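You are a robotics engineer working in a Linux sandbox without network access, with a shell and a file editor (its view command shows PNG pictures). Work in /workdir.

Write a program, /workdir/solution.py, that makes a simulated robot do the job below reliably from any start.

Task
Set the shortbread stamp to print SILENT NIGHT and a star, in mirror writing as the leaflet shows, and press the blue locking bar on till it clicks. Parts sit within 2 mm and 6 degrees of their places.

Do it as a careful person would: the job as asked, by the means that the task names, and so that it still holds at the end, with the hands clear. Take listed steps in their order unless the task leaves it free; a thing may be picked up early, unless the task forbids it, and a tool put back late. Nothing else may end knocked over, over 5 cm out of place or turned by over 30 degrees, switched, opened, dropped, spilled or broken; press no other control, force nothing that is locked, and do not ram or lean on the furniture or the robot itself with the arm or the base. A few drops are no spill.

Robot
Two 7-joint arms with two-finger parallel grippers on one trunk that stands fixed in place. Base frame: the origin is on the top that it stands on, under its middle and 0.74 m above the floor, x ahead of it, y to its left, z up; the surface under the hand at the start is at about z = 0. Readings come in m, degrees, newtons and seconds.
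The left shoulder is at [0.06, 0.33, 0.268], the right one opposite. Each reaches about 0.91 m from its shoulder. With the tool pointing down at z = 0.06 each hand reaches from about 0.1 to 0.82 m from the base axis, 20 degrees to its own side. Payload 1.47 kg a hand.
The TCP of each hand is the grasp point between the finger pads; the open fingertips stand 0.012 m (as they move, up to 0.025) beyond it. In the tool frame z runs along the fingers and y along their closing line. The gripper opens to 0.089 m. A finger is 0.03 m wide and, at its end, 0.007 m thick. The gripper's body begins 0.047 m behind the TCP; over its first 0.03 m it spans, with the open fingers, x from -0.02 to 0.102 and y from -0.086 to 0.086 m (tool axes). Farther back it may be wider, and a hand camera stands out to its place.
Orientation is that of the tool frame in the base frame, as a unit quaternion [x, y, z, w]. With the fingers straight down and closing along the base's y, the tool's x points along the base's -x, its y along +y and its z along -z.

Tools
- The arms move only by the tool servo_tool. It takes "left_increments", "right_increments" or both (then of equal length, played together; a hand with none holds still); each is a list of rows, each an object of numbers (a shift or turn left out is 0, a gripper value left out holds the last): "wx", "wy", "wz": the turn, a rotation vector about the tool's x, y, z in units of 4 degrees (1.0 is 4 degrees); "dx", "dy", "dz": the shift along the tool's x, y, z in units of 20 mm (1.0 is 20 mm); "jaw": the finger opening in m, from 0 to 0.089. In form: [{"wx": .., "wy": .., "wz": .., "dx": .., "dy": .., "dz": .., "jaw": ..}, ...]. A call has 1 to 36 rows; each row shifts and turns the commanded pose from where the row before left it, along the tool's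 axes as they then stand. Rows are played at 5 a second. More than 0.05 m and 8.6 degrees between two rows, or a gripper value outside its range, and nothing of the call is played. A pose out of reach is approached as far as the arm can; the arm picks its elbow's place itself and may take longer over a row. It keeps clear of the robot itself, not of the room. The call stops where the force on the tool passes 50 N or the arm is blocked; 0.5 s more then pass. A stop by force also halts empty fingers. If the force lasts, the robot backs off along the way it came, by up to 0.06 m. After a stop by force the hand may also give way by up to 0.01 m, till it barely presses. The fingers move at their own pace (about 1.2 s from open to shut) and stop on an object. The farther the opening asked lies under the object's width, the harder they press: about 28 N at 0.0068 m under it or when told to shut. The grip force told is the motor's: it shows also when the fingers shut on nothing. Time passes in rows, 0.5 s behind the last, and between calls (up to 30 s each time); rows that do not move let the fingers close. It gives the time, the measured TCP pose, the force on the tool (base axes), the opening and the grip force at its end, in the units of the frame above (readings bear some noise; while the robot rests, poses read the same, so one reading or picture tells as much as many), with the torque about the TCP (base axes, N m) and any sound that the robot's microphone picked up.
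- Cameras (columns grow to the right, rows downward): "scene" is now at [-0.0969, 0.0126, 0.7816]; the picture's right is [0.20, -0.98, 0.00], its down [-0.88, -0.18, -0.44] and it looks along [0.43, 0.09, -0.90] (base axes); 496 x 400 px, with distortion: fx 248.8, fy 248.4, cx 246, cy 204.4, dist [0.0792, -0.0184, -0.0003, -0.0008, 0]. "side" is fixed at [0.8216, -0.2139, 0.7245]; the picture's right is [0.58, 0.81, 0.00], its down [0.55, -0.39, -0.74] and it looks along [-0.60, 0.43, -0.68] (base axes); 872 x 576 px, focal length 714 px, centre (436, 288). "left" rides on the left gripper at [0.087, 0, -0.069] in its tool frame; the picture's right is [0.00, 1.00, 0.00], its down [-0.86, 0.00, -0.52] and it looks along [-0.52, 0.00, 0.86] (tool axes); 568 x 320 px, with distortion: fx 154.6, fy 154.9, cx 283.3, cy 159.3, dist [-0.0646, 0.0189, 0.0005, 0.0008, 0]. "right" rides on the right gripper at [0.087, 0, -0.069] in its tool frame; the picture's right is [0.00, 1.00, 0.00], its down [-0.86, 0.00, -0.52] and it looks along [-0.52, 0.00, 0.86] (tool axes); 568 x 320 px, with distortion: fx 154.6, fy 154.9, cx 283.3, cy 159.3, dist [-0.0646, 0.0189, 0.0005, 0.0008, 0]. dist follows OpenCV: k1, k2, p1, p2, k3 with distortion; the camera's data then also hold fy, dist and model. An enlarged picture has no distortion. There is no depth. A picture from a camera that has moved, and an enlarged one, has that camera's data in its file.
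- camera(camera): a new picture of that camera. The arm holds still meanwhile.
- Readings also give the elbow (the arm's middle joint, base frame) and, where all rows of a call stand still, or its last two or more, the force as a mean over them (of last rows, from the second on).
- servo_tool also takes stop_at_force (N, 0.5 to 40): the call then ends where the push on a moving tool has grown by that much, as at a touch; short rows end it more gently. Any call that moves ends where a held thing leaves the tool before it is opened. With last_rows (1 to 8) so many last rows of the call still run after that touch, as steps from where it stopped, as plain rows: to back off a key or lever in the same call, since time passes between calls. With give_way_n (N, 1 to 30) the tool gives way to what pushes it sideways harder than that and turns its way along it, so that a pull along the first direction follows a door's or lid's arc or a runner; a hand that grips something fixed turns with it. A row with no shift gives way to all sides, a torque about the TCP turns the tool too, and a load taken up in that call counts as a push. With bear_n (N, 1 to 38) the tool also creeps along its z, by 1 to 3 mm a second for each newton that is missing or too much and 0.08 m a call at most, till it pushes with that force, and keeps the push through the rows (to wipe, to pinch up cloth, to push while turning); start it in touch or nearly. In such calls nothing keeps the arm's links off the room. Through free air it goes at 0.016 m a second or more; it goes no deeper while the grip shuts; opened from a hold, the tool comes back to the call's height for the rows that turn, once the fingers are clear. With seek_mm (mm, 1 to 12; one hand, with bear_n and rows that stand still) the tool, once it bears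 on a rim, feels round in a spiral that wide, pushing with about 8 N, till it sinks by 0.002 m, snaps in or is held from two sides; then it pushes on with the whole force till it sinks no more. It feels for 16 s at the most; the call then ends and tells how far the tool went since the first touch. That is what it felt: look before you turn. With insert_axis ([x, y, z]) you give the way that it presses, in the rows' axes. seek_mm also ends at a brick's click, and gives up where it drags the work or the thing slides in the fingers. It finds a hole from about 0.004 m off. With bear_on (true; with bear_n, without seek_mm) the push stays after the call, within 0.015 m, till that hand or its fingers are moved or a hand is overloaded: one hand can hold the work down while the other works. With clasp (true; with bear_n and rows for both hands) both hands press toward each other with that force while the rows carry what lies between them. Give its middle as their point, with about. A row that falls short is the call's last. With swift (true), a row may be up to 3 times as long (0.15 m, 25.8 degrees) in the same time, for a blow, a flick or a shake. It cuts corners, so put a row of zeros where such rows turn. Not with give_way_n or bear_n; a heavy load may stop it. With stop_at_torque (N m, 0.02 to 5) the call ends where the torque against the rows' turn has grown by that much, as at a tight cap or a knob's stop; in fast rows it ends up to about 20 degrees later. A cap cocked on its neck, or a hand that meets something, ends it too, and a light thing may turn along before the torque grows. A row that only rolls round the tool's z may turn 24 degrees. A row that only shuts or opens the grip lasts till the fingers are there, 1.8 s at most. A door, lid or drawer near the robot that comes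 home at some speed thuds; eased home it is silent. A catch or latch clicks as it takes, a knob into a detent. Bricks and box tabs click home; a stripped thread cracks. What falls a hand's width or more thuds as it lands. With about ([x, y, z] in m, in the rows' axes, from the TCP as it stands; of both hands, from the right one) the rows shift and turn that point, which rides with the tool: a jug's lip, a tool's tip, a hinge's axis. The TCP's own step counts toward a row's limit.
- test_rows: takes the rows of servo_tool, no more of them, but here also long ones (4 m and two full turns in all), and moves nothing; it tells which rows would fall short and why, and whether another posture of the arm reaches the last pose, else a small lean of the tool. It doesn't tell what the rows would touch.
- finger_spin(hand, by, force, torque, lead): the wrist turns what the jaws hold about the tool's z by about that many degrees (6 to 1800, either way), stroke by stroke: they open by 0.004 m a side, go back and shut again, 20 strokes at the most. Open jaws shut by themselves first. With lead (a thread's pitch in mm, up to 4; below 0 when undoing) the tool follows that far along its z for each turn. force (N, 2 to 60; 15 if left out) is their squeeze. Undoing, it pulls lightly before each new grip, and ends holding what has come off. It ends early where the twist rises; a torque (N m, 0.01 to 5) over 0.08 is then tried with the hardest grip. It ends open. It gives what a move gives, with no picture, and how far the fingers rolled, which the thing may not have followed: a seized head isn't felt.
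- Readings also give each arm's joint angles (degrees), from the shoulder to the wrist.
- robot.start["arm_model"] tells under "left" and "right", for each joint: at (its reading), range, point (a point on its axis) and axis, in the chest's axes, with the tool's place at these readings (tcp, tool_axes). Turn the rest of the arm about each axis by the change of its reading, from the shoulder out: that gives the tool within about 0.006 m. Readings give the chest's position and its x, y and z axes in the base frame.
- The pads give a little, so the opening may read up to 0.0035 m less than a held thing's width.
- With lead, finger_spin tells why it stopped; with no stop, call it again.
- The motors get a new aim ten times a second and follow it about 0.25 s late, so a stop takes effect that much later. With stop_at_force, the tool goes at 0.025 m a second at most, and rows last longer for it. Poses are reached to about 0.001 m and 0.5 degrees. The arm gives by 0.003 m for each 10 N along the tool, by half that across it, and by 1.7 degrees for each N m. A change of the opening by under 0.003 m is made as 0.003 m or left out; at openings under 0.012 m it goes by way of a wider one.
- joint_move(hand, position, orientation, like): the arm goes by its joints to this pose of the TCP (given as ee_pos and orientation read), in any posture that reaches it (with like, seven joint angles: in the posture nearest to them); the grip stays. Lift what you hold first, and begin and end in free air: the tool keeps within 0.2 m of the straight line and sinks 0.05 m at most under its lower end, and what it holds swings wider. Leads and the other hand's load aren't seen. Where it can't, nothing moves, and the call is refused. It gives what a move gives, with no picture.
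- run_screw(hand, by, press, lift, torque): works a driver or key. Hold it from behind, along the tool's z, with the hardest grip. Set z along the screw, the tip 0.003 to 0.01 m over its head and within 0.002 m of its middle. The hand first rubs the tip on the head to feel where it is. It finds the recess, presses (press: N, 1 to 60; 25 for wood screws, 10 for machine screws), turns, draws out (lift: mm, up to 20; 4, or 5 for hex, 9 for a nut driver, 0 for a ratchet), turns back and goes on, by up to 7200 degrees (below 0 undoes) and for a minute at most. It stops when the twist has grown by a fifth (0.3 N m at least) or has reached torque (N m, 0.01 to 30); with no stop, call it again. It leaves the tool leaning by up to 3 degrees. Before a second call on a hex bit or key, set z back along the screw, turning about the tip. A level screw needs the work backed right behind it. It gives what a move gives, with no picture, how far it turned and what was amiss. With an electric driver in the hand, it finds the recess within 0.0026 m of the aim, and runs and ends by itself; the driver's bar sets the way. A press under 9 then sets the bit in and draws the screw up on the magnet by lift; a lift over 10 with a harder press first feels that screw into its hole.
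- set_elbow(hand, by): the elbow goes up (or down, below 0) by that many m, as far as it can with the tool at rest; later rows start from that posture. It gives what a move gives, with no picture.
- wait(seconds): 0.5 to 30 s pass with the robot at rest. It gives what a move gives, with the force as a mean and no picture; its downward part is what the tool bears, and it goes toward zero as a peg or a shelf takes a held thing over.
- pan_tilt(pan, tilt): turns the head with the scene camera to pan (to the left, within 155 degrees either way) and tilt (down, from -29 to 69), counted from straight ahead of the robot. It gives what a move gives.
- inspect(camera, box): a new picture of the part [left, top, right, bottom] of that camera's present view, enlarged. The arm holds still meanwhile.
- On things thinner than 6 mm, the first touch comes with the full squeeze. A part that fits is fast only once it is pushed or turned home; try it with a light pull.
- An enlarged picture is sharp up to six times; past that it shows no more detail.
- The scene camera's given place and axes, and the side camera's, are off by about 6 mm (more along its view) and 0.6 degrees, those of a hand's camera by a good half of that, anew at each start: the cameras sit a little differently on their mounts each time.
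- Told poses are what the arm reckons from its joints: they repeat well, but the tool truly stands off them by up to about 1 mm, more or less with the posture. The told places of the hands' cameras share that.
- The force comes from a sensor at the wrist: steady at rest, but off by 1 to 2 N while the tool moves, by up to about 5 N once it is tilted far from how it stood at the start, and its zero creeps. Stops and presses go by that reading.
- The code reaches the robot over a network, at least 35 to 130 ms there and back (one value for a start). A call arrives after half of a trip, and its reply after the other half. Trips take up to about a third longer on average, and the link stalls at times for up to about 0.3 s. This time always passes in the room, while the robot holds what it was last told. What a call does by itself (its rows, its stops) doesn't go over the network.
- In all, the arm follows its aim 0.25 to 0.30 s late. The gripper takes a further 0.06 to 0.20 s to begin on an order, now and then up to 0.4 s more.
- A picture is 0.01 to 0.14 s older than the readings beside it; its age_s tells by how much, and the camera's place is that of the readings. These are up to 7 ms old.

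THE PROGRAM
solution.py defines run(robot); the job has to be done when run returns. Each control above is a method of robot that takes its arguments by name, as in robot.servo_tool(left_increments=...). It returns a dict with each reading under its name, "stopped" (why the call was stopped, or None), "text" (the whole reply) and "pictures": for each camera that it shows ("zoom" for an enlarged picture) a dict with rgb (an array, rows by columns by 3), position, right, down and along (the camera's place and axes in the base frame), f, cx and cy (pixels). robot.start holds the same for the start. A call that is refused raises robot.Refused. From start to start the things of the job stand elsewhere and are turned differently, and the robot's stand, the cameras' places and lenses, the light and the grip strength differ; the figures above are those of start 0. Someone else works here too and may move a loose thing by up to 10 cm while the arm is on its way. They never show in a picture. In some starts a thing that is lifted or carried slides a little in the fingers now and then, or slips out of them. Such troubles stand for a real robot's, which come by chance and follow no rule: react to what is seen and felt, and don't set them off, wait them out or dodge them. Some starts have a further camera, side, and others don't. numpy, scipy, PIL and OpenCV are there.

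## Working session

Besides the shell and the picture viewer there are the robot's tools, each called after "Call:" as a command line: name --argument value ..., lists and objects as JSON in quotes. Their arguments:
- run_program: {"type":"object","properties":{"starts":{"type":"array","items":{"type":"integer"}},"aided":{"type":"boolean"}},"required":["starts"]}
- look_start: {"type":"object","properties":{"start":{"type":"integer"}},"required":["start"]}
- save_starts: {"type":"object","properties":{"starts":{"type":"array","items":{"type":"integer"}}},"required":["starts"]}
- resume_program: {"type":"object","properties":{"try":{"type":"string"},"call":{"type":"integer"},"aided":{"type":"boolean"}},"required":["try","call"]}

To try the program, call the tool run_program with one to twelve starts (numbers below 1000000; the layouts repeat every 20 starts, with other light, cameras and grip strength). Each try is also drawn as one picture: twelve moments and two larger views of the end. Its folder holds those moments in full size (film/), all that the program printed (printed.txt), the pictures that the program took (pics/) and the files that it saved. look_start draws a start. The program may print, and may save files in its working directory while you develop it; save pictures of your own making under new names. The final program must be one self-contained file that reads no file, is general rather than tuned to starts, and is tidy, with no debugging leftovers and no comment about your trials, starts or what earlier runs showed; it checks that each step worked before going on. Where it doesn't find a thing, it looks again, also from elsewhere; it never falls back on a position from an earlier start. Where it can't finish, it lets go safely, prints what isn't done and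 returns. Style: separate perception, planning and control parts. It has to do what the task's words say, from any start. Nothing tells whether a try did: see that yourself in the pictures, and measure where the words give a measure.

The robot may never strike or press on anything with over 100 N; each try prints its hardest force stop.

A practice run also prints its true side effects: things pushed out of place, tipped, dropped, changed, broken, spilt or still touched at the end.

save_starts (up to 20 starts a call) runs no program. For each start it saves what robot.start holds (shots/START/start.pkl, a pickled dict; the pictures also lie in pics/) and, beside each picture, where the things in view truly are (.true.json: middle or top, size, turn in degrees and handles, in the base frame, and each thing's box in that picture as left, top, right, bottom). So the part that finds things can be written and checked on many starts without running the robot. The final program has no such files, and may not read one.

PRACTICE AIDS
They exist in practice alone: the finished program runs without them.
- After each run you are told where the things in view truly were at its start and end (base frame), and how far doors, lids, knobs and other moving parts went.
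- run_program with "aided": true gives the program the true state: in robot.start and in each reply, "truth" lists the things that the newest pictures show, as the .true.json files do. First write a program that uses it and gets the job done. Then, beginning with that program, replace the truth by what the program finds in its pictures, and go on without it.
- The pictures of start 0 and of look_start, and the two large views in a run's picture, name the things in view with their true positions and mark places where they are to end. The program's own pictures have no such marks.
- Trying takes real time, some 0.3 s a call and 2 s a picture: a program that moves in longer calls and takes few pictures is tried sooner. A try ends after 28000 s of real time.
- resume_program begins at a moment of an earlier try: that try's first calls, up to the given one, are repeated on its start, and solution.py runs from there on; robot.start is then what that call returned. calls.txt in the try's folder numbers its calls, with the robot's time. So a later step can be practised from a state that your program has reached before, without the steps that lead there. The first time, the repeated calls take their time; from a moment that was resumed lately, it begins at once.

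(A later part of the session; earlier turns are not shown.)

```bash
cd /workdir; cat src/e_*.py
```

```text
# =============================================================================
# Perception: finding the board, the leaflet, the plate and the bar
# =============================================================================

LEAFLET_LEAN, LEAFLET_LENGTH = 24.0, 0.30


def work_area(y):
    """The corners of the part of the table that is looked over from a place at this y."""
    return np.array([(x, y + aside, 0) for x in (0.08, 0.54) for aside in (-0.3, 0.3)])


def table_map(views, level):
    return Patch(views, frame((0.32, 0, level)), (0.27, 0.66), MM)


def opened(mask, size):
    """The mask without its parts that are thinner than size."""
    disc = cv2.getStructuringElement(cv2.MORPH_ELLIPSE, (size, size))
    return cv2.morphologyEx(mask.astype(np.uint8), cv2.MORPH_OPEN, disc) > 0


def closed(mask, size):
    return ~opened(~mask, size)


def blobs(mask, least_area):
    """The connected parts of a mask, the largest first."""
    _, labels, stats, _ = cv2.connectedComponentsWithStats(mask.astype(np.uint8))
    areas = stats[:, cv2.CC_STAT_AREA]
    return [labels == k for k in np.argsort(-areas) if k and areas[k] >= least_area]


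def rectangle_around(points):
    """The level pose (x along its length), the length and the width of the least rectangle."""
    middle, sizes, angle = cv2.minAreaRect((points[:, :2] / MM).astype(np.float32))
    pose = frame([*np.array(middle) * MM, points[0, 2]]) @ turned(Z, angle + 90 * (sizes[1] > sizes[0]))
    return pose, max(sizes) * MM, min(sizes) * MM


def is_green(green, blue):
    return (green > 0.14) & (green > blue)


def is_blue(green, blue):
    return blue - green > 0.22


def table_tint(patch, board):
    """The tints of the table top beside the board."""
    around = patch.seen & patch.covered_by(board.grown(np.array([0.05, 0.05, 0])))
    around &= ~patch.covered_by(board.grown(4 * MM))
    return [np.median(tint[around]) for tint in patch.tints()] if around.any() else [-0.2, -0.55]


def find_board(stations):
    """The green board's box, from the pictures of one or more places."""
    patches = [table_map(views, BOARD_TOP) for views in stations]
    parts = [patch.points[blob] for patch in patches
             for blob in blobs(opened(patch.seen & is_green(*patch.tints()), 9), 4000)]
    if not parts:
        return None
    pose, length, width = rectangle_around(np.concatenate(parts))
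    return Boxes.spanning(block(length / MM - 1, width / MM - 1, -BOARD_TOP / MM, 0)).at(pose)


def find_leaflet(stations, board):
    """The leaflet that leans behind the board; if it isn't made out, a wall along the board."""
    far_edge, foot = board.corners()[:, 0].max(), []
    for views in stations:
        patch = table_map(views, 0)
        wood = table_tint(patch, board)[1]
        paper = patch.seen & (patch.tints()[1] > 0.55 * wood) & ~patch.covered_by(board.grown(3 * MM))
        paper &= patch.points[..., 0] > far_edge - 0.03
        paper &= np.abs(patch.points[..., 1] - board.poses[0, 1, 3]) < 0.38
        for blob in blobs(opened(closed(paper, 5), 35), 2500)[:1]:
            rows = np.flatnonzero(blob.any(axis=1))
            foot.append(patch.points[rows, blob[rows].argmax(axis=1), :2])
    foot = np.concatenate(foot) if foot else np.zeros((0, 2))
    slope, offset, low, high = 0.0, far_edge, -0.7, 0.7
    if len(foot) > 100:
        straight = np.abs(foot[:, 0] - np.percentile(foot[:, 0], 30)) < 0.015
        for tolerance in (8 * MM, 3 * MM, 2 * MM):
            line = np.polyfit(foot[straight, 1], foot[straight, 0], 1)
            straight = np.abs(np.polyval(line, foot[:, 1]) - foot[:, 0]) < tolerance
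            if straight.sum() < 100:
                break
        else:
            (slope, offset), low, high = line, foot[straight, 1].min() - 0.02, foot[straight, 1].max() + 0.02
    pose = frame((offset, 0, 0)) @ turned(Z, -np.degrees(np.arctan(slope))) @ turned(Y, LEAFLET_LEAN)
    return Boxes.spanning(((0, low, 0), (0.1, high, LEAFLET_LENGTH))).at(pose)


def track_plate(views, pose, filled, give=RESTING):
    """The plate near a known pose, or None."""
    shape = plate_shape(filled)
    fit = fit_outline(views, shape, pose, 3 * MM, give)
    fit = fit_outline(views, shape, fit.pose, 1.5 * MM, give)
    return fit if fit.support > 0.7 and fit.samples > 60 else None


def find_plate(views, filled=(), give=RESTING):
    """The plate, found by its red stripe, of which a part may be hidden or in glare; or None."""
    patch, shape, fits = table_map(views, PLATE_TOP), plate_shape(filled), []
    for blob in blobs(closed(patch.seen & (patch.tints()[0] < -0.5), 5), 150):
        stripe, length, width = rectangle_around(patch.points[blob])
        if 0.05 < length < 0.19 and width < 0.016:
            steps = int(np.ceil(max(STRIPE[1, 0] - length / 2, MM) / (7 * MM)))
            for turn, step in itertools.product((0, 180), range(-steps, steps + 1)):
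                pose = stripe @ turned(Z, turn) @ frame(7 * MM * step * X - STRIPE_MIDDLE)
                fits.append(fit_outline(views, shape, pose, 4 * MM, give))
    return track_plate(views, max(fits, key=lambda fit: fit.support).pose, filled, give) if fits else None


def white_of(view, plate):
    """The colour that a camera gives to the plate's white."""
    colour = np.median(Patch([view], plate, (0.05, 0.015), MM).rgb, axis=(0, 1))
    return colour / colour.mean()


def find_bar(stations, scene):
    """The bar's rough pose, from its blue, or None."""
    fits = []
    for views in stations:
        patch = table_map(views, BOARD_TOP + 0.012)
        mask = patch.seen & is_blue(*patch.tints()) & ~patch.covered_by(scene.leaflet)
        for blob in blobs(opened(closed(mask, 9), 15), 3000)[:3]:
            pose, length, width = rectangle_around(patch.points[blob])
            if 0.14 < length < 0.2 and width < 0.075:
                for z in (0.012, 0.018, 0.026, 0.034, 0.042):
                    top = slide_to_level(patch.eye, pose[:3, 3], z + BLADE[1, 2])
                    guess = levelled(shifted(pose, top - pose[:3, 3]), z)
                    fits.append(fit_outline(sum(stations, []), BAR, guess, 4 * MM, (1, 1, 4 * MM, 4, 4, 90)))
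    return best_fit(fits).pose if fits else None


def track_bar(views, pose, give):
    """The bar near a known pose, or None."""
    fit = best_fit(fit_outline(views, BAR, pose, reach * MM, give) for reach in (2, 5))
    fit = fit_outline(views, BAR, fit.pose, 1.5 * MM, give)
    return fit if fit.support > 0.5 else None


# =============================================================================
# Perception: finding and reading tiles
# =============================================================================

TILE_TINT = (-0.04, -0.2)
READING_STEP, READING_RADIUS = 0.75 * MM, 12


def tile_spots(views, scene):
    """Places where something of a tile's colour and size lies, and boxes round lesser things."""
    patch = table_map(views, BOARD_TOP + 0.012)
    green, blue = patch.tints()
    wood = table_tint(patch, scene.board)
    toward_tile = np.subtract(TILE_TINT, wood)
    likeness = ((green - wood[0]) * toward_tile[0] + (blue - wood[1]) * toward_tile[1]) / (toward_tile @ toward_tile)
    on_board = patch.covered_by(scene.board.grown(np.array([-3 * MM, -3 * MM, 0])))
    mask = (on_board | (likeness > 0.45)) & ~is_green(green, blue) & ~is_blue(green, blue)
    on_plate = patch.covered_by(Boxes.spanning(PLATE_BODY).at(scene.plate).grown(1.5 * MM))
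    mask[on_plate] = ((blue < 0.5 * TILE_TINT[1]) & (green > -0.3))[on_plate]
    mask &= patch.seen & patch.covered_by(scene.board.grown(np.array([0.13, 0.13, 0])))
    seated = [TILE_SOLID.at(scene.plate @ slot.seat).grown(MM) for slot in scene.filled]
    mask &= ~patch.covered_by(joined([scene.leaflet, views[0].blockers, *seated]))
    solid, spots = opened(closed(mask, 5), 11), []
    for blob in blobs(solid, 130):
        points = patch.points[blob]
        if rectangle_around(points)[1] < 0.09:
            count = int(np.ceil(len(points) / 1150))
            order = np.argsort(apply(inverse(rectangle_around(points)[0]), points)[:, 0])
            spots += [points[part].mean(axis=0) for part in np.array_split(order, count)]
    rest = opened(mask & on_board & ~on_plate & (cv2.dilate(solid.astype(np.uint8), np.ones((9, 9))) == 0), 5)
    boxes = [NO_BOXES]
    for blob in blobs(rest, 40):
        pose, length, width = rectangle_around(slide_to_level(patch.eye, patch.points[blob], BOARD_TOP + 0.006))
        boxes.append(Boxes.spanning(block(length / MM, width / MM, -6, 2)).at(pose))
    return spots, joined(boxes)


def normalised(rows):
    return unit(rows - rows.mean(axis=-1, keepdims=True))


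@functools.cache
def letter_patterns():
    """The disc that is read, and for every letter and turn how bright it looks there."""
    x, y = np.meshgrid(*[np.arange(-READING_RADIUS, READING_RADIUS + 1)] * 2)
    disc = np.hypot(x, y) <= READING_RADIUS + 0.3
    points = np.column_stack([x[disc], y[disc], 0 * x[disc]]) * READING_STEP
    names, patterns = [], []
    for letter in LETTERS:
        blurred = cv2.GaussianBlur(255 - letter_mask(letter), (0, 0), 14)
        for turn in np.arange(0, 360, 7.5):
            columns, rows, _ = np.round(apply(turned(Z, -turn), points) / MM * 20 + 200).astype(int).T
            names.append((letter, turn))
            patterns.append(blurred[rows, columns])
    return disc, names, normalised(np.array(patterns, np.float32))


@dataclass
class Reading:
    """A letter, the tile pose that it stands for and how well it matches, up to 1."""
    letter: str
    pose: np.ndarray
    match: float


def read_letter(views, pose, slack):
    """The letter that best matches the face of a tile at about this pose."""
    disc, names, patterns = letter_patterns()
    patch = Patch(views, pose @ frame(LETTER_LEVEL * Z), [slack + READING_RADIUS * READING_STEP] * 2, READING_STEP)
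    windows = np.lib.stride_tricks.sliding_window_view(np.log(patch.rgb.mean(axis=2) + 10), disc.shape)
    matches = normalised(windows[:, :, disc]) @ patterns.T
    row, column, best = np.unravel_index(matches.argmax(), matches.shape)
    letter, turn = names[best]
    foot = patch.point_at((column + READING_RADIUS, row + READING_RADIUS)) - LETTER_LEVEL * pose[:3, 2]
    return Reading(letter, shifted(pose, foot - pose[:3, 3]) @ turned(Z, turn), float(matches.max()))


def fit_tile(views, letter, pose, reach, give=RESTING):
    """Fits a tile, trying every turn that its letter leaves open."""
    turns = {None: (0, 90), "*": (0, 45, 90, 135)}.get(letter, (0,))
    fits = [fit_outline(views, TILE_SHAPES[letter], pose @ turned(Z, turn), reach, give) for turn in turns]
    return best_fit(fit_outline(views, TILE_SHAPES[letter], fit.pose, MM, give) for fit in fits)


def upright_tile(views, spot, level, least_support):
    """The tile that stands upright on this level where the spot was seen, or None."""
    guess = slide_to_level(views[0].eye, spot, level + 0.011)
    reading = read_letter(views, frame([*guess[:2], level]), 8 * MM)
    if reading.match < 0.7:
        return None
    fit = fit_tile(views, reading.letter, reading.pose, 2 * MM)
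    return Tile(fit.pose, reading.letter) if fit.support > least_support else None


def find_tiles(stations, scene):
    """The tiles that plainly stand on the board, the spots that need a closer look, and clutter."""
    found = [(spot, views) for views in stations for spot in tile_spots(views, scene)[0]]
    clutter = joined([tile_spots(views, scene)[1] for views in stations])
    inner = scene.board.grown(np.array([-0.012, -0.012, 0.05]))
    others = joined([scene.stamp()] + ([] if scene.bar is None else [BAR.solid.at(scene.bar)]))
    tiles, doubtful = [], []
    for spot, views in sorted(found, key=lambda item: np.linalg.norm(item[0] - item[1][0].eye)):
        if any(np.linalg.norm(spot - place) < 0.015 for place in [t.middle for t in tiles] + doubtful):
            continue
        in_the_open = inner.distance_to(spot[None])[0] < 0 and others.distance_to(spot[None])[0] > 0.014
        tile = upright_tile(views, spot, BOARD_TOP, 0.6) if in_the_open else None
        if tile:
            tiles.append(tile)
        else:
            doubtful.append(spot)
    return tiles, doubtful, clutter


EDGE_DIRECTIONS, SKETCH_RADIUS, SKETCH_SLACK = 8, 20, 11


@functools.cache
def tile_sketches():
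    """Turns of a tile that is seen along z, and the edge pixels that it shows in each."""
    shape, side = stepped(FLANGE, BODY, 2.2 * MM, 0), 2 * SKETCH_RADIUS + 1
    outline, turns, cells = shape.outline, [], []
    for tilt in range(0, 181, 9):
        for spin in np.linspace(0, 90, max(1, round(10 * np.sin(np.radians(tilt)))), endpoint=False):
            tipped = turned(X, tilt) @ turned(Z, spin)
            sight = tipped[2, :3]
            shown = np.maximum(outline.top @ sight, outline.side @ sight) > 0.02
            shown &= np.abs(np.cross(outline.top, outline.side) @ sight) < 0.95
            seen = outline[shown & ~shape.solid.grown(-0.15 * MM).hide(sight, outline.points)]
            for roll in range(0, 360, 9):
                turn = turned(Z, roll) @ tipped
                x, y, _ = np.round(apply(turn, seen.points - TILE_MIDDLE) / MM).astype(int).T + SKETCH_RADIUS
                along = apply(turn, np.cross(seen.top, seen.side))
                direction = np.round(np.arctan2(-along[:, 0], along[:, 1]) / np.pi * EDGE_DIRECTIONS)
                turns.append(turn)
                cells.append(np.unique((direction.astype(int) % EDGE_DIRECTIONS * side + y) * side + x))
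    starts = np.cumsum([0] + [len(c) for c in cells])
    return turns, sparse.csr_matrix((np.ones(starts[-1], np.float32), np.concatenate(cells), starts),
                                    shape=(len(turns), EDGE_DIRECTIONS * side ** 2))


def edge_maps(patch):
    """For each direction, how clearly an edge runs near each second pixel of a patch."""
    down, right = np.gradient(np.log(cv2.GaussianBlur(patch.rgb, (0, 0), 0.7) + 25), axis=(0, 1))
    xx, yy, xy = (right ** 2).mean(axis=2), (down ** 2).mean(axis=2), (right * down).mean(axis=2)
    strength, angle = np.hypot(xx - yy, 2 * xy), np.arctan2(2 * xy, xx - yy) / 2
    clear = strength / (strength + 0.022 ** 2)
    maps = [clear * np.cos(angle - np.pi * k / EDGE_DIRECTIONS) ** 12 for k in range(EDGE_DIRECTIONS)]
    return np.array([cv2.GaussianBlur(m, (0, 0), 1.3)[::2, ::2] for m in maps], np.float32)


def likely_poses(view, spot, scene, count):
    """The poses, unlike one another, in which a tile near the spot best fits a close view."""
    turns, sketches = tile_sketches()
    facing = frame(spot) @ swing(Z, unit(view.eye - spot))
    patch = Patch([view], facing, [(SKETCH_RADIUS + SKETCH_SLACK) * MM] * 2, 0.5 * MM)
    windows = np.lib.stride_tricks.sliding_window_view(edge_maps(patch) - 0.2, [2 * SKETCH_SLACK + 1] * 2, (1, 2))
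    scores = sketches @ windows.reshape(sketches.shape[1], -1)
    poses = []
    for best in np.argsort(-scores.max(axis=1))[:40 * count]:
        row, column = np.array(divmod(scores[best].argmax(), 2 * SKETCH_SLACK + 1)) - SKETCH_SLACK
        pose = facing @ frame((column * MM, row * MM, 0)) @ turns[best] @ frame(-TILE_MIDDLE)
        middle = apply(pose, TILE_MIDDLE)
        height = middle[2] - TILE_SOLID.at(pose).lowest()
        level = scene.level_under(slide_to_level(view.eye, middle, BOARD_TOP + height))
        pose = shifted(pose, slide_to_level(view.eye, middle, level + height) - middle)
        if not any(looks_alike(pose, other) for other in poses):
            poses.append(pose)
        if len(poses) == count:
            break
    return poses


def looks_alike(a, b):
    """Whether two poses of a blank tile are about the same, but for quarter turns."""
    turn = inverse(a) @ b
    return distance(a, b) < 6 * MM and tilt_of(turn) < 15 and abs(wrap(4 * heading_of(turn))) < 4 * 15


def study_tile(views, spot, scene):
    """The tile, in whatever pose, that close views from several sides show at a spot; or None."""
    loose = (1, 1, 4 * MM, 90, 90, 90)
    guesses = [pose for view in views for pose in likely_poses(view, spot, scene, 6)]
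    rough = sorted((fit_outline(views, BLANK_TILE, pose, 3 * MM, loose) for pose in guesses), key=lambda f: -f.merit)
    fit, letter = best_fit(fit_tile(views, None, f.pose, 1.5 * MM, loose) for f in rough[:3]), None
    facing = max(views, key=lambda view: unit(view.eye - fit.pose[:3, 3]) @ fit.pose[:3, 2])
    if unit(facing.eye - fit.pose[:3, 3]) @ fit.pose[:3, 2] > 0.6:
        reading = read_letter([facing], fit.pose, 2.5 * MM)
        if reading.match > 0.65:
            fit, letter = fit_tile(views, reading.letter, reading.pose, 1.5 * MM, loose), reading.letter
    if fit.support < 0.45:
        return None
    if tilt_of(fit.pose) < 6:
        level = min((0, BOARD_TOP, PLATE_TOP - POCKET_DEPTH, PLATE_TOP), key=lambda z: abs(z - fit.pose[2, 3]))
        if abs(level - fit.pose[2, 3]) < 2 * MM:
            fit = fit_tile(views, letter, levelled(fit.pose, level), 1.5 * MM)
    return Tile(fit.pose, letter)


def track_tile(view, tile):
    """A close view's fit of a tile that is about where it was, or None."""
    pose = tile.pose
    if tile.upright and tile.letter:
        reading = read_letter([view], pose, 8 * MM)
        if reading.letter != tile.letter or reading.match < 0.6:
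            return None
        pose = reading.pose
        if tile.letter in HALF_TURN_ALIKE:
            period = 45 if tile.letter == "*" else 180
            pose = pose @ turned(Z, period * round(wrap(heading_of(tile.pose) - heading_of(pose)) / period))
    if tile.upright:
        fit = fit_tile([view], tile.letter, pose, 2 * MM)
    else:
        fit = fit_outline([view], TILE_SHAPES[tile.letter], pose, 2 * MM)
    return fit if fit.support > 0.45 else None


def track_held(view, shape, tool, held):
    """The pose in the tool's axes of a part between the fingers, which may have slid down."""
    down = unit(-tool[2, :3] * (1, 0, 1))
    fits = []
    for slide, pitch in itertools.product(np.arange(0, 11, 1.5) * MM, (0, -7, 7)):
        start = tool @ shifted(frame(held[:3, 3]) @ turned(Y, pitch) @ shifted(held, -held[:3, 3]), slide * down)
        give = (0.6 * MM, 0.6 * MM, (0.7 if slide else 0.3) * MM, 0.2, 2, 0.3)
        fit = fit_outline([view], shape, start, 1.5 * MM, give, tool[:3, :3])
        fit.support -= 0.03 * (slide > 0) + 0.03 * (pitch != 0)
        fits.append(fit)
        if len(fits) == 1 and fit.support > 0.72:
            break
    fit = max(fits, key=lambda fit: fit.support)
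    return inverse(tool) @ fit.pose if fit.support > 0.4 else None


def is_seated(views, plate, slot):
    """Whether slanting views show the right tile, the right way up, down in its pocket."""
    seat = plate @ slot.seat
    reading = read_letter(views, seat, 3 * MM)
    period = 45 if slot.letter == "*" else 180 if slot.letter in HALF_TURN_ALIKE else 360
    turn = wrap((heading_of(reading.pose) - heading_of(seat)) * 360 / period) * period / 360
    if reading.letter != slot.letter or reading.match < 0.55 or abs(turn) > 10:
        return False
    shape = TILE_SHAPES[slot.letter]
    above_plate = Shape(shape.outline[shape.outline.points[:, 2] > BODY[0, 2] + MM], shape.solid)
    fit = fit_outline(views, above_plate, shifted(seat, reading.pose[:3, 3] - seat[:3, 3]), MM)
    return fit.support > 0.45 and distance(fit.pose, seat) < 1.7 * MM and angle_between(fit.pose, seat) < 5
```

```bash
cd /workdir; cat src/f_*.py src/g_*.py
```

```text
# =============================================================================
# Planning: room to move, routes and viewpoints
# =============================================================================

ROW_SHIFT, ROW_TURN = 0.04, 8.0
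TRAVEL_HEIGHT = 0.056
BELOW_TRAVEL = Boxes.spanning(((-1, -1, -0.1), (1, 1, 0.044)))


def hand_pose(pos, yaw, pitch=0.0, roll=0.0):
    """The tool pointing down, turned by yaw; a pitch above 0 raises its camera."""
    return frame(pos) @ turned(Z, yaw) @ turned(X, roll) @ TOOL_DOWN @ turned(Y, pitch)


def hand_angles(pose):
    """Yaw, roll and pitch of a tool pose."""
    return Rotation.from_matrix((pose @ TOOL_DOWN)[:3, :3]).as_euler("ZXY", degrees=True)


def yaws_near(yaw, step=30):
    """Yaws all round the circle, the nearest to this one first."""
    return sorted(range(0, 360, step), key=lambda other: abs(wrap(other - yaw)))


def backed(pose, by):
    return pose @ frame(-by * Z)


def raised(pose, gap, load=NO_BOXES):
    """A tool pose, lifted till the hand and its load are high enough to travel."""
    lowest = (finger_boxes(gap) + load + body_boxes(gap).grown(6 * MM)).at(pose).lowest()
    return shifted(pose, Z * max(0, TRAVEL_HEIGHT - lowest))


def hover(pose, gap, load=NO_BOXES):
    """The tool pose from which the hand looks at its work before it goes in."""
    return raised(backed(pose, 0.03), gap, load)


def sweep(start, end, laps=0, shift=ROW_SHIFT):
    """Evenly spaced tool poses after start up to end, with extra laps of yaw."""
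    first, last = hand_angles(start), hand_angles(end)
    change = wrap(last - first) + (360 * laps, 0, 0)
    span = np.hypot(change[0], change[2]) + abs(change[1])
    count = max(1, int(np.ceil(distance(start, end) / shift)), int(np.ceil(span / ROW_TURN)))
    poses = []
    for part in np.arange(1, count + 1) / count:
        yaw, roll, pitch = first + part * change
        poses.append(hand_pose(start[:3, 3] + part * (end[:3, 3] - start[:3, 3]), yaw, pitch, roll))
    return poses


def viewpoint(target, reach, yaw, pitch=0.0, slant=28.0):
    """The tool pose whose camera has the target this far off, slant degrees off the fingers' line."""
    pose = hand_pose((0, 0, 0), yaw, pitch)
    sight = np.array([-np.sin(np.radians(slant)), 0, np.cos(np.radians(slant))])
    return shifted(pose, target - apply(pose, CAMERA_IN_TOOL[:3, 3] + reach * sight))


def close_viewpoints(target, yaws, pitches=(0, 20)):
    return (viewpoint(target, reach, yaw, pitch)
            for reach in (0.19, 0.25, 0.32) for pitch in pitches for yaw in yaws)


def overview_points(y):
    """Tool poses from which the camera looks down on the board's whole depth around this y."""
    for height, x, yaw in itertools.product((0.42, 0.36), (0.39, 0.34), (0, 25, -25)):
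        yield viewpoint(np.array([x, y, 0]), height, yaw, 25, 25)


def parking_pose(side):
    return hand_pose((0.28, side * 0.53, 0.25), -side * 90)


def balls_gap(a, b):
    apart = np.linalg.norm(a[..., :, None, :3] - b[:, :3], axis=-1)
    return (apart - a[..., :, None, 3] - b[:, 3]).min(axis=(-2, -1))


class Room:
    """Tells how much room one arm has among the things and the rest of the robot."""
    FINGER_MARGIN, BODY_MARGIN, ARM_MARGIN = 1.5 * MM, 6 * MM, 8 * MM
    WORKING_ROLL, PASSING_ROLLS = 160, (168, 190)

    def __init__(self, chain, things, other_arm, avoided=()):
        self.chain, self.things, self.avoided = chain, things, avoided
        self.others = np.vstack([HEAD_POST, other_arm])
        self.robot = np.vstack([self.others, chain.column])

    def for_hand(self, pose, gap, load=NO_BOXES):
        """Room beyond the margins for the hand and what it carries; below 0: too tight."""
        near, body = (finger_boxes(gap) + load).at(pose), body_boxes(gap).at(pose)
        to_robot = ((near + body).distance_to(self.robot[:, :3]) - self.robot[:, 3]).min()
        return min(near.gap_to(self.things) - self.FINGER_MARGIN,
                   body.gap_to(self.things) - self.BODY_MARGIN, to_robot - self.BODY_MARGIN)

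    def for_arm(self, poses):
        """Room for the arm's links at each tool pose, and the wrist's roll there."""
        joints, reached = self.chain.postures(poses)
        balls = self.chain.balls(joints)
        flat = balls.reshape(-1, 4)
        to_things = (self.things.distance_to(flat[:, :3]) - flat[:, 3]).reshape(len(joints), -1)
        room = np.minimum.reduce([to_things.min(axis=1), balls_gap(balls, self.others),
                                  balls_gap(balls[:, -5:], self.chain.column)])
        return np.where(reached, room - self.ARM_MARGIN, -1.0), joints[:, 6]

    def admits(self, poses, gap, load=NO_BOXES, spare=0.0):
        if any(self.for_hand(pose, gap, load) < spare for pose in poses):
            return False
        room, roll = self.for_arm(poses)
        return room.min() >= 0 and np.abs(roll).max() < self.WORKING_ROLL

    def lets_in(self, pose, gap):
        """Whether the hand can come down to this pose from its hover."""
        if any(distance(pose, other) < 5 * MM and angle_between(pose, other) < 10 for other in self.avoided):
            return False
        near = backed(pose, 0.018)
        return self.admits([pose, backed(pose, 0.009), near, *sweep(near, hover(pose, gap), shift=0.015)], gap)

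    def routes(self, start, start_roll, end, gap, load=NO_BOXES):
        """Free routes from start to end as lists of poses, the plainest first."""
        ends = min(self.for_hand(start, gap, load), self.for_hand(end, gap, load))
        spare = min(12 * MM, 0.5 * ends, ends - 0.1 * MM)
        for most_roll in self.PASSING_ROLLS:
            for path in self._paths(start, end):
                room, roll = self.for_arm([start] + path)
                roll = start_roll + np.cumsum(wrap(np.diff(roll)))
                if (np.abs(roll).max() < max(most_roll, abs(start_roll) + 2)
                        and room[1:].min() >= min(0, room[0] - MM)
                        and all(self.for_hand(pose, gap, load) >= spare for pose in path)):
                    yield path

    def _paths(self, start, end):
        """Ways from start to end: straight or over the top, direct or by way of a place to turn."""
        side = np.sign(self.chain.shoulder[1])
        heights = [0] + [z for z in (0.16, 0.25, 0.36) if z > min(start[2, 3], end[2, 3])]
        for hub, height, laps in itertools.product((None, 0.12, 0.3, -0.05), heights, (0, 1, -1)):
            rise, fall = (shifted(p, Z * max(0, height - p[2, 3])) for p in (start, end))
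            if hub is None:
                path = sweep(rise, fall, laps)
            else:
                place = np.array([0.31, side * hub, max(rise[2, 3], fall[2, 3])])
                arrive, leave = (shifted(p, place - p[:3, 3]) for p in (rise, fall))
                path = sweep(rise, arrive) + sweep(arrive, leave, laps) + sweep(leave, fall)
            before = sweep(start, rise) + [rise] if distance(start, rise) > 0 else []
            after = [fall] + sweep(fall, end) if distance(fall, end) > 0 else []
            yield before + path + after


# =============================================================================
# Planning: grips and moves
# =============================================================================

PITCH_RANGE, MOST_ROLL = (-33, 60), 42
STANDING_TILTS, LYING_TILT = (0, 10, 20, 30, 38), 100


@dataclass
class Grip:
    """The tool's pose in a part's axes, and the gap of the jaws on the part and on the way to it."""
    tool: np.ndarray
    width: float
    opening: float


SETTING_GRIPS = [Grip(hand_pose((0, 0, 0.033), yaw), 2 * BODY[1, 1], 0.029) for yaw in (0, 180)]
BAR_GRIPS = [Grip(hand_pose((0, 0, 0.0305), yaw), 2 * HANDLE[1, 1], 0.024) for yaw in (0, 180)]


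def seats_of(seat, half_turn_alike):
    return [seat @ turned(Z, turn) for turn in ((0, 180) if half_turn_alike else (0,))]


def direct_move(room, hand, part, grips, plate, seats):
    """The grip and the seat with which one hold takes a part into the plate; or None."""
    def rolling(option):
        grip, seat = option
        roll = room.for_arm([hand, part @ grip.tool, plate @ seat @ grip.tool])[1]
        return np.abs(np.diff(roll)).sum() + 3 * np.maximum(np.abs(roll[1:]) - 120, 0).sum()

    for grip, seat in sorted(itertools.product(grips, seats), key=rolling):
        if room.lets_in(part @ grip.tool, grip.opening) and room.lets_in(plate @ seat @ grip.tool, grip.opening):
            return grip, seat
    return None


def pad_area(tool, box, axis, margin):
    """How many square mm of a box's side a finger pad covers when it closes along this axis."""
    spans = [np.arange(low + MM / 2, high, MM) for low, high in box.T]
    spans[axis] = [0.0]
    x, _, z = apply(inverse(tool), np.stack(np.meshgrid(*spans), axis=-1).reshape(-1, 3)).T
    return int(((np.abs(x) < FINGER_HALF_WIDTH + margin) & (z < finger_reach(0.02) + margin)).sum())


def lean_cost(pitch):
    return (pitch / np.where(pitch > 0, 50, 30)) ** 2


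def release_pose(grip, pitch):
    """The tool pose of this pitch that rests a held tile on the origin, or None if the hand is in the way."""
    pose = hand_pose((0, 0, 0), 0, pitch)
    tile = pose @ inverse(grip.tool)
    pose = shifted(pose, -np.append(apply(tile, TILE_MIDDLE)[:2], TILE_SOLID.at(tile).lowest()))
    free = PITCH_RANGE[0] <= pitch <= PITCH_RANGE[1] and finger_boxes(grip.opening).at(pose).lowest() > 2.5 * MM
    return pose if free else None


@functools.cache
def turning_holds():
    """(cost, grip, release pose) for every hold on a tile's body or foot that can put it down.

    A tile that is let go with a moderate tilt rocks onto its foot. Laying it on its side is
    the costly way out when no hold can stand it up at once.
    """
    holds = []
    for axis, pitch, across, deep in itertools.product((1, 0), range(-180, 180, 15), range(-16, 17, 4), range(-6, 13, 3)):
        tool = hand_pose(TILE_MIDDLE, 90 * (1 - axis), pitch) @ frame((across * MM, 0, deep * MM - finger_reach(0.02)))
        box = FLANGE if pad_area(tool, FLANGE, axis, 1.5 * MM) else BODY
        area = pad_area(tool, box, axis, -MM)
        if area < 50:
            continue
        grips = [Grip(turned(Z, turn) @ tool, 2 * box[1, axis], 2 * box[1, axis] + 0.011) for turn in (0, 180)]
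        for tilt in (*STANDING_TILTS, LYING_TILT):
            lean = pitch - np.copysign(tilt, pitch)
            release = release_pose(grips[0], lean)
            if release is not None:
                cost = 70 / min(area, 160) + min((tilt / 28) ** 2, 5) + lean_cost(lean)
                holds += [(cost, grip, release) for grip in grips]
    return holds


def free_spots(scene, tile):
    """Places on the board for a tile, roomy and near ones first."""
    x, y = np.meshgrid(np.arange(0.18, 0.41, 0.01), np.arange(-0.55, 0.55, 0.01))
    spots = np.column_stack([x.ravel(), y.ravel(), np.full(x.size, BOARD_TOP)])
    spots = spots[scene.board.grown(np.array([-0.035, -0.035, 0.01])).distance_to(spots) < 0]
    room = scene.standing(but=tile).distance_to(spots + 8 * MM * Z)
    cost = np.linalg.norm(spots - tile.middle, axis=1) + np.abs(spots[:, 0] - 0.3) - 8 * np.minimum(room, 0.05)
    chosen = []
    for spot in spots[np.argsort(np.where(room > 0.024, cost, np.inf))[:np.count_nonzero(room > 0.024)]]:
        if all(np.linalg.norm(spot - other) > 0.035 for other in chosen):
            chosen.append(spot)
    return chosen[:8]


def tiles_to_turn(scene, row):
    """Groups of tiles whose turning may let this row go on, the most promising group first.

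    Spare letters stay where they are, so a tile that can't be read is taken only for want of a letter.
    """
    letters = [slot.letter for slot in row]
    known = [tile.letter for tile in scene.tiles]
    lacking = any(letters.count(letter) > known.count(letter) for letter in letters)
    needed = [tile for tile in scene.tiles if tile.letter in [slot.letter for slot in scene.open_slots()]]
    unread = [tile for tile in scene.tiles if tile.letter is None]
    wanted = [tile for tile in needed if tile.letter in letters] + unread * lacking
    on_plate = [tile for tile in needed + unread if scene.level_under(tile.middle) == PLATE_TOP]
    beside = [tile for tile in needed + unread if tile not in wanted
              and any(distance(tile.pose, other.pose) < 0.05 for other in wanted)]
    return on_plate, [t for t in wanted if not t.upright], [t for t in wanted if t.upright], beside


def turning_move(room, tile, spots):
    """The grip and the release pose that bring a tile to one of the spots, better turned; or None."""
    holds = turning_holds()
    picks = tile.pose @ np.array([grip.tool for _, grip, _ in holds])
    pitch = np.degrees(np.arctan2(picks[:, 2, 0], -picks[:, 2, 2]))
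    roll = np.degrees(np.arcsin(picks[:, 2, 1]))
    costs = np.array([cost for cost, _, _ in holds]) + lean_cost(pitch) + (roll / 30) ** 2
    possible = np.flatnonzero((pitch >= PITCH_RANGE[0]) & (pitch <= PITCH_RANGE[1]) & (np.abs(roll) < MOST_ROLL))
    for k in possible[np.argsort(costs[possible])]:
        _, grip, release = holds[k]
        if room.for_hand(picks[k], grip.opening) < 0.7 * MM or not room.lets_in(picks[k], grip.opening):
            continue
        for spot, yaw in itertools.product(spots, yaws_near(hand_angles(picks[k])[0])):
            down = frame(spot) @ turned(Z, yaw) @ release
            stood = levelled(down @ inverse(grip.tool), BOARD_TOP)
            if room.lets_in(down, grip.opening) and room.admits([stood @ g.tool for g in SETTING_GRIPS], 0.029):
                return grip, down
    return None


# =============================================================================
# Control: the arms
# =============================================================================

class Trouble(Exception):
    """A step did not work out."""


class Link:
    """Calls the robot and keeps its latest readings."""

    def __init__(self, robot):
        self.robot, self.readings = robot, dict(robot.start)

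    def call(self, control, **arguments):
        try:
            reply = getattr(self.robot, control)(**arguments)
        except self.robot.Refused as refusal:
            raise Trouble(f"{control} was refused: {refusal}") from refusal
        self.readings.update(reply)
        return reply

    def heard_click(self):
        return bool(re.search(r"heard:.*(snap|click)", self.readings["text"]))


def increments(start, poses):
    rows = []
    for before, after in zip([start] + poses, poses):
        step = inverse(before) @ after
        values = np.concatenate([step[:3, 3] / 0.02, rotvec(step) / 4.0])
        rows.append(dict(zip(("dx", "dy", "dz", "wx", "wy", "wz"), map(float, values))))
    return rows


@dataclass
class Load:
    """A part between the fingers: its shape, its pose in the tool's axes, and how it was taken."""
    shape: Shape
    held: np.ndarray
    grip: Grip
    origin: np.ndarray


class Arm:
    """One arm with its gripper and its hand camera."""

    def __init__(self, link, name):
        self.link, self.name = link, name
        start = link.robot.start
        chest = from_axes(*np.array(start["chest axes"], float), start["chest position"])
        self.chain = Chain(start["arm_model"][name], chest)
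        self.side = np.sign(self.chain.shoulder[1])
        self.lens = start["pictures"][name]
        self.mount_error, self.white, self.calibrated = np.eye(4), 1.0, False
        self.aim, self.load = self.pose, None

    def reading(self, key):
        return np.array(self.link.readings[f"{self.name}_{key}"], float)

    @property
    def pose(self):
        turn = Rotation.from_quat(self.reading("orientation")).as_rotvec(degrees=True)
        return frame(self.reading("ee_pos"), turn)

    @property
    def gap(self):
        return float(self.reading("finger_gap"))

    @property
    def joints(self):
        return self.reading("joint angles")

    @property
    def yaw(self):
        return hand_angles(self.aim)[0]

    @property
    def holding(self):
        return self.load is not None and self.gap > 5 * MM

    @property
    def load_boxes(self):
        return self.load.shape.solid.at(self.load.held) if self.load else NO_BOXES

    @property
    def parked(self):
        return distance(self.pose, parking_pose(self.side)) < 0.01

    def balls(self, as_parked=False):
        """Balls that cover this arm and its hand, as they stand or as they would when parked."""
        pose, joints = self.pose, self.joints[None]
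        if as_parked:
            pose = parking_pose(self.side)
            joints = self.chain.postures([pose])[0]
        hand = apply(pose, [(0, 0, -0.11), (0, 0.04, -0.05), (0, -0.04, -0.05), (0, 0, -0.01), (0.09, 0, -0.08)])
        return np.vstack([self.chain.column, self.chain.balls(joints)[0],
                          np.column_stack([hand, np.full(len(hand), 0.06)])])

    def reaches(self, poses):
        """Asks the robot whether the arm can follow these poses."""
        stride = int(np.ceil(len(poses) / 35))
        rows = increments(self.aim, poses[stride - 1:-1:stride] + poses[-1:])
        return "fall short" not in self.link.call("test_rows", **{f"{self.name}_increments": rows})["text"]

    def play(self, poses, jaw=None, **options):
        """Moves through the poses, one row each; returns why it stopped early, or None."""
        for first in range(0, len(poses), 36):
            part = poses[first:first + 36]
            rows = increments(self.aim, part)
            if jaw is not None:
                rows = [dict(row, jaw=float(jaw)) for row in rows]
            stopped = self.link.call("servo_tool", **{f"{self.name}_increments": rows}, **options)["stopped"]
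            if stopped or "bear_n" in options:
                self.aim = self.pose
            else:
                miss = inverse(part[-1]) @ self.pose
                self.aim = part[-1] @ frame(miss[:3, 3] / 2, rotvec(miss) / 2)
            if stopped:
                return stopped
        return None

    def follow(self, poses, jaw=None):
        """Moves through free air and comes to rest at the last pose."""
        stopped = self.play(poses + poses[-1:], jaw)
        if stopped or distance(self.pose, poses[-1]) > 0.01:
            raise Trouble(f"the {self.name} arm did not get through: {stopped or 'it fell short'}")

    def move(self, end, shift=ROW_SHIFT, jaw=None):
        self.follow(sweep(self.aim, end, shift=shift), jaw)

    def feel_toward(self, end, shift, force):
        """Moves slowly till the end or a touch; returns how far short it stopped."""
        self.play(sweep(self.aim, end, shift=shift) + [end], stop_at_force=force)
        return distance(self.pose, end)

    def set_jaw(self, gap):
        self.play([self.aim], gap)

    def sight_lines(self, points):
        """Points of the room in the camera's picture plane at unit depth."""
        seen = apply(inverse(self.pose @ CAMERA_IN_TOOL @ self.mount_error), points)
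        return seen[..., :2] / np.maximum(seen[..., 2:], 0.02)

    def half_field(self, zoom):
        return np.array(self.lens["rgb"].shape[1::-1]) / (2 * zoom * self.lens["f"])

    def enlarge(self, middle, zoom, blockers):
        """An enlarged picture from the hand camera around a point of its picture plane."""
        lens, box = self.lens, []
        k1, k2 = lens.get("dist", (0, 0))[:2]
        middle = np.clip(middle, -self.half_field(1) + self.half_field(zoom), self.half_field(1) - self.half_field(zoom))
        for corner in (middle - self.half_field(zoom), middle + self.half_field(zoom)):
            r2 = min(corner @ corner, 3.0)
            pixel = np.array([lens["cx"], lens["cy"]]) + lens["f"] * corner * (1 + k1 * r2 + k2 * r2 ** 2)
            box += [int(round(v)) for v in np.clip(pixel, 0, lens["rgb"].shape[1::-1])]
        picture = self.link.call("inspect", camera=self.name, box=box)["pictures"]["zoom"]
        view = View(picture, self.mount_error, self.white)
        view.blockers = finger_boxes(self.gap - MM).at(self.pose) + blockers
        return view

    def snap(self, target, zoom, blockers=NO_BOXES):
        return self.enlarge(self.sight_lines(target), zoom, blockers + self.load_boxes.at(self.pose))

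    def snap_load(self, zoom):
        return self.enlarge(self.sight_lines(apply(self.pose @ self.load.held, TILE_MIDDLE)), zoom, NO_BOXES)

    def cover(self, points, zoom):
        """Overlapping enlarged pictures that together show these points of the room."""
        lines, half = np.clip(self.sight_lines(points), -self.half_field(1), self.half_field(1)), self.half_field(zoom)
        low, high = lines.min(axis=0), lines.max(axis=0)
        counts = np.ceil((high - low) / (1.8 * half)).astype(int)
        middles = [a + (b - a) * (np.arange(n) + 0.5) / n for a, b, n in zip(low, high, counts)]
        return [self.enlarge(np.array(middle), zoom, ROBOT_FEET) for middle in itertools.product(*middles)]


class Cell:
    """The two arms and what is known of the scene. One arm works while the other is parked."""

    def __init__(self, robot):
        self.link = Link(robot)
        self.arms = [Arm(self.link, name) for name in ("right", "left")]
        self.scene = Scene()
        self.avoided = []

    def other(self, arm):
        return self.arms[arm is self.arms[0]]

    def arms_for(self, point):
        """Both arms, the one that is better placed for this point first."""
        return sorted(self.arms, key=lambda arm: self.effort(arm, point))

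    @staticmethod
    def effort(arm, point):
        return abs(point[1] - 0.25 * arm.side) + 0.25 * arm.parked

    def room(self, arm, things):
        return Room(arm.chain, things, self.other(arm).balls(as_parked=True), self.avoided)

    def _go(self, arm, goals, jaw):
        room = Room(arm.chain, BELOW_TRAVEL + self.scene.standing(), self.other(arm).balls())
        gap = max(arm.gap, jaw or 0)
        for goal in goals:
            if room.admits([goal], gap, arm.load_boxes):
                routes = room.routes(arm.aim, arm.joints[6], goal, gap, arm.load_boxes)
                for path in itertools.islice(routes, 4):
                    if arm.reaches(path):
                        arm.follow(path, jaw)
                        return True
        return False

    def park(self, arm):
        return arm.parked or self._go(arm, [parking_pose(arm.side)], SETTING_GRIPS[0].opening)

    def park_both(self):
        first, second = self.arms
        return all([self.park(first) or self.park(second) and self.park(first), self.park(second)])

    def travel(self, arm, goals, jaw=None):
        """Takes the arm to the first of these tool poses that it can get to; says whether it could."""
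        self.park(self.other(arm))
        return self._go(arm, goals, jaw)
```

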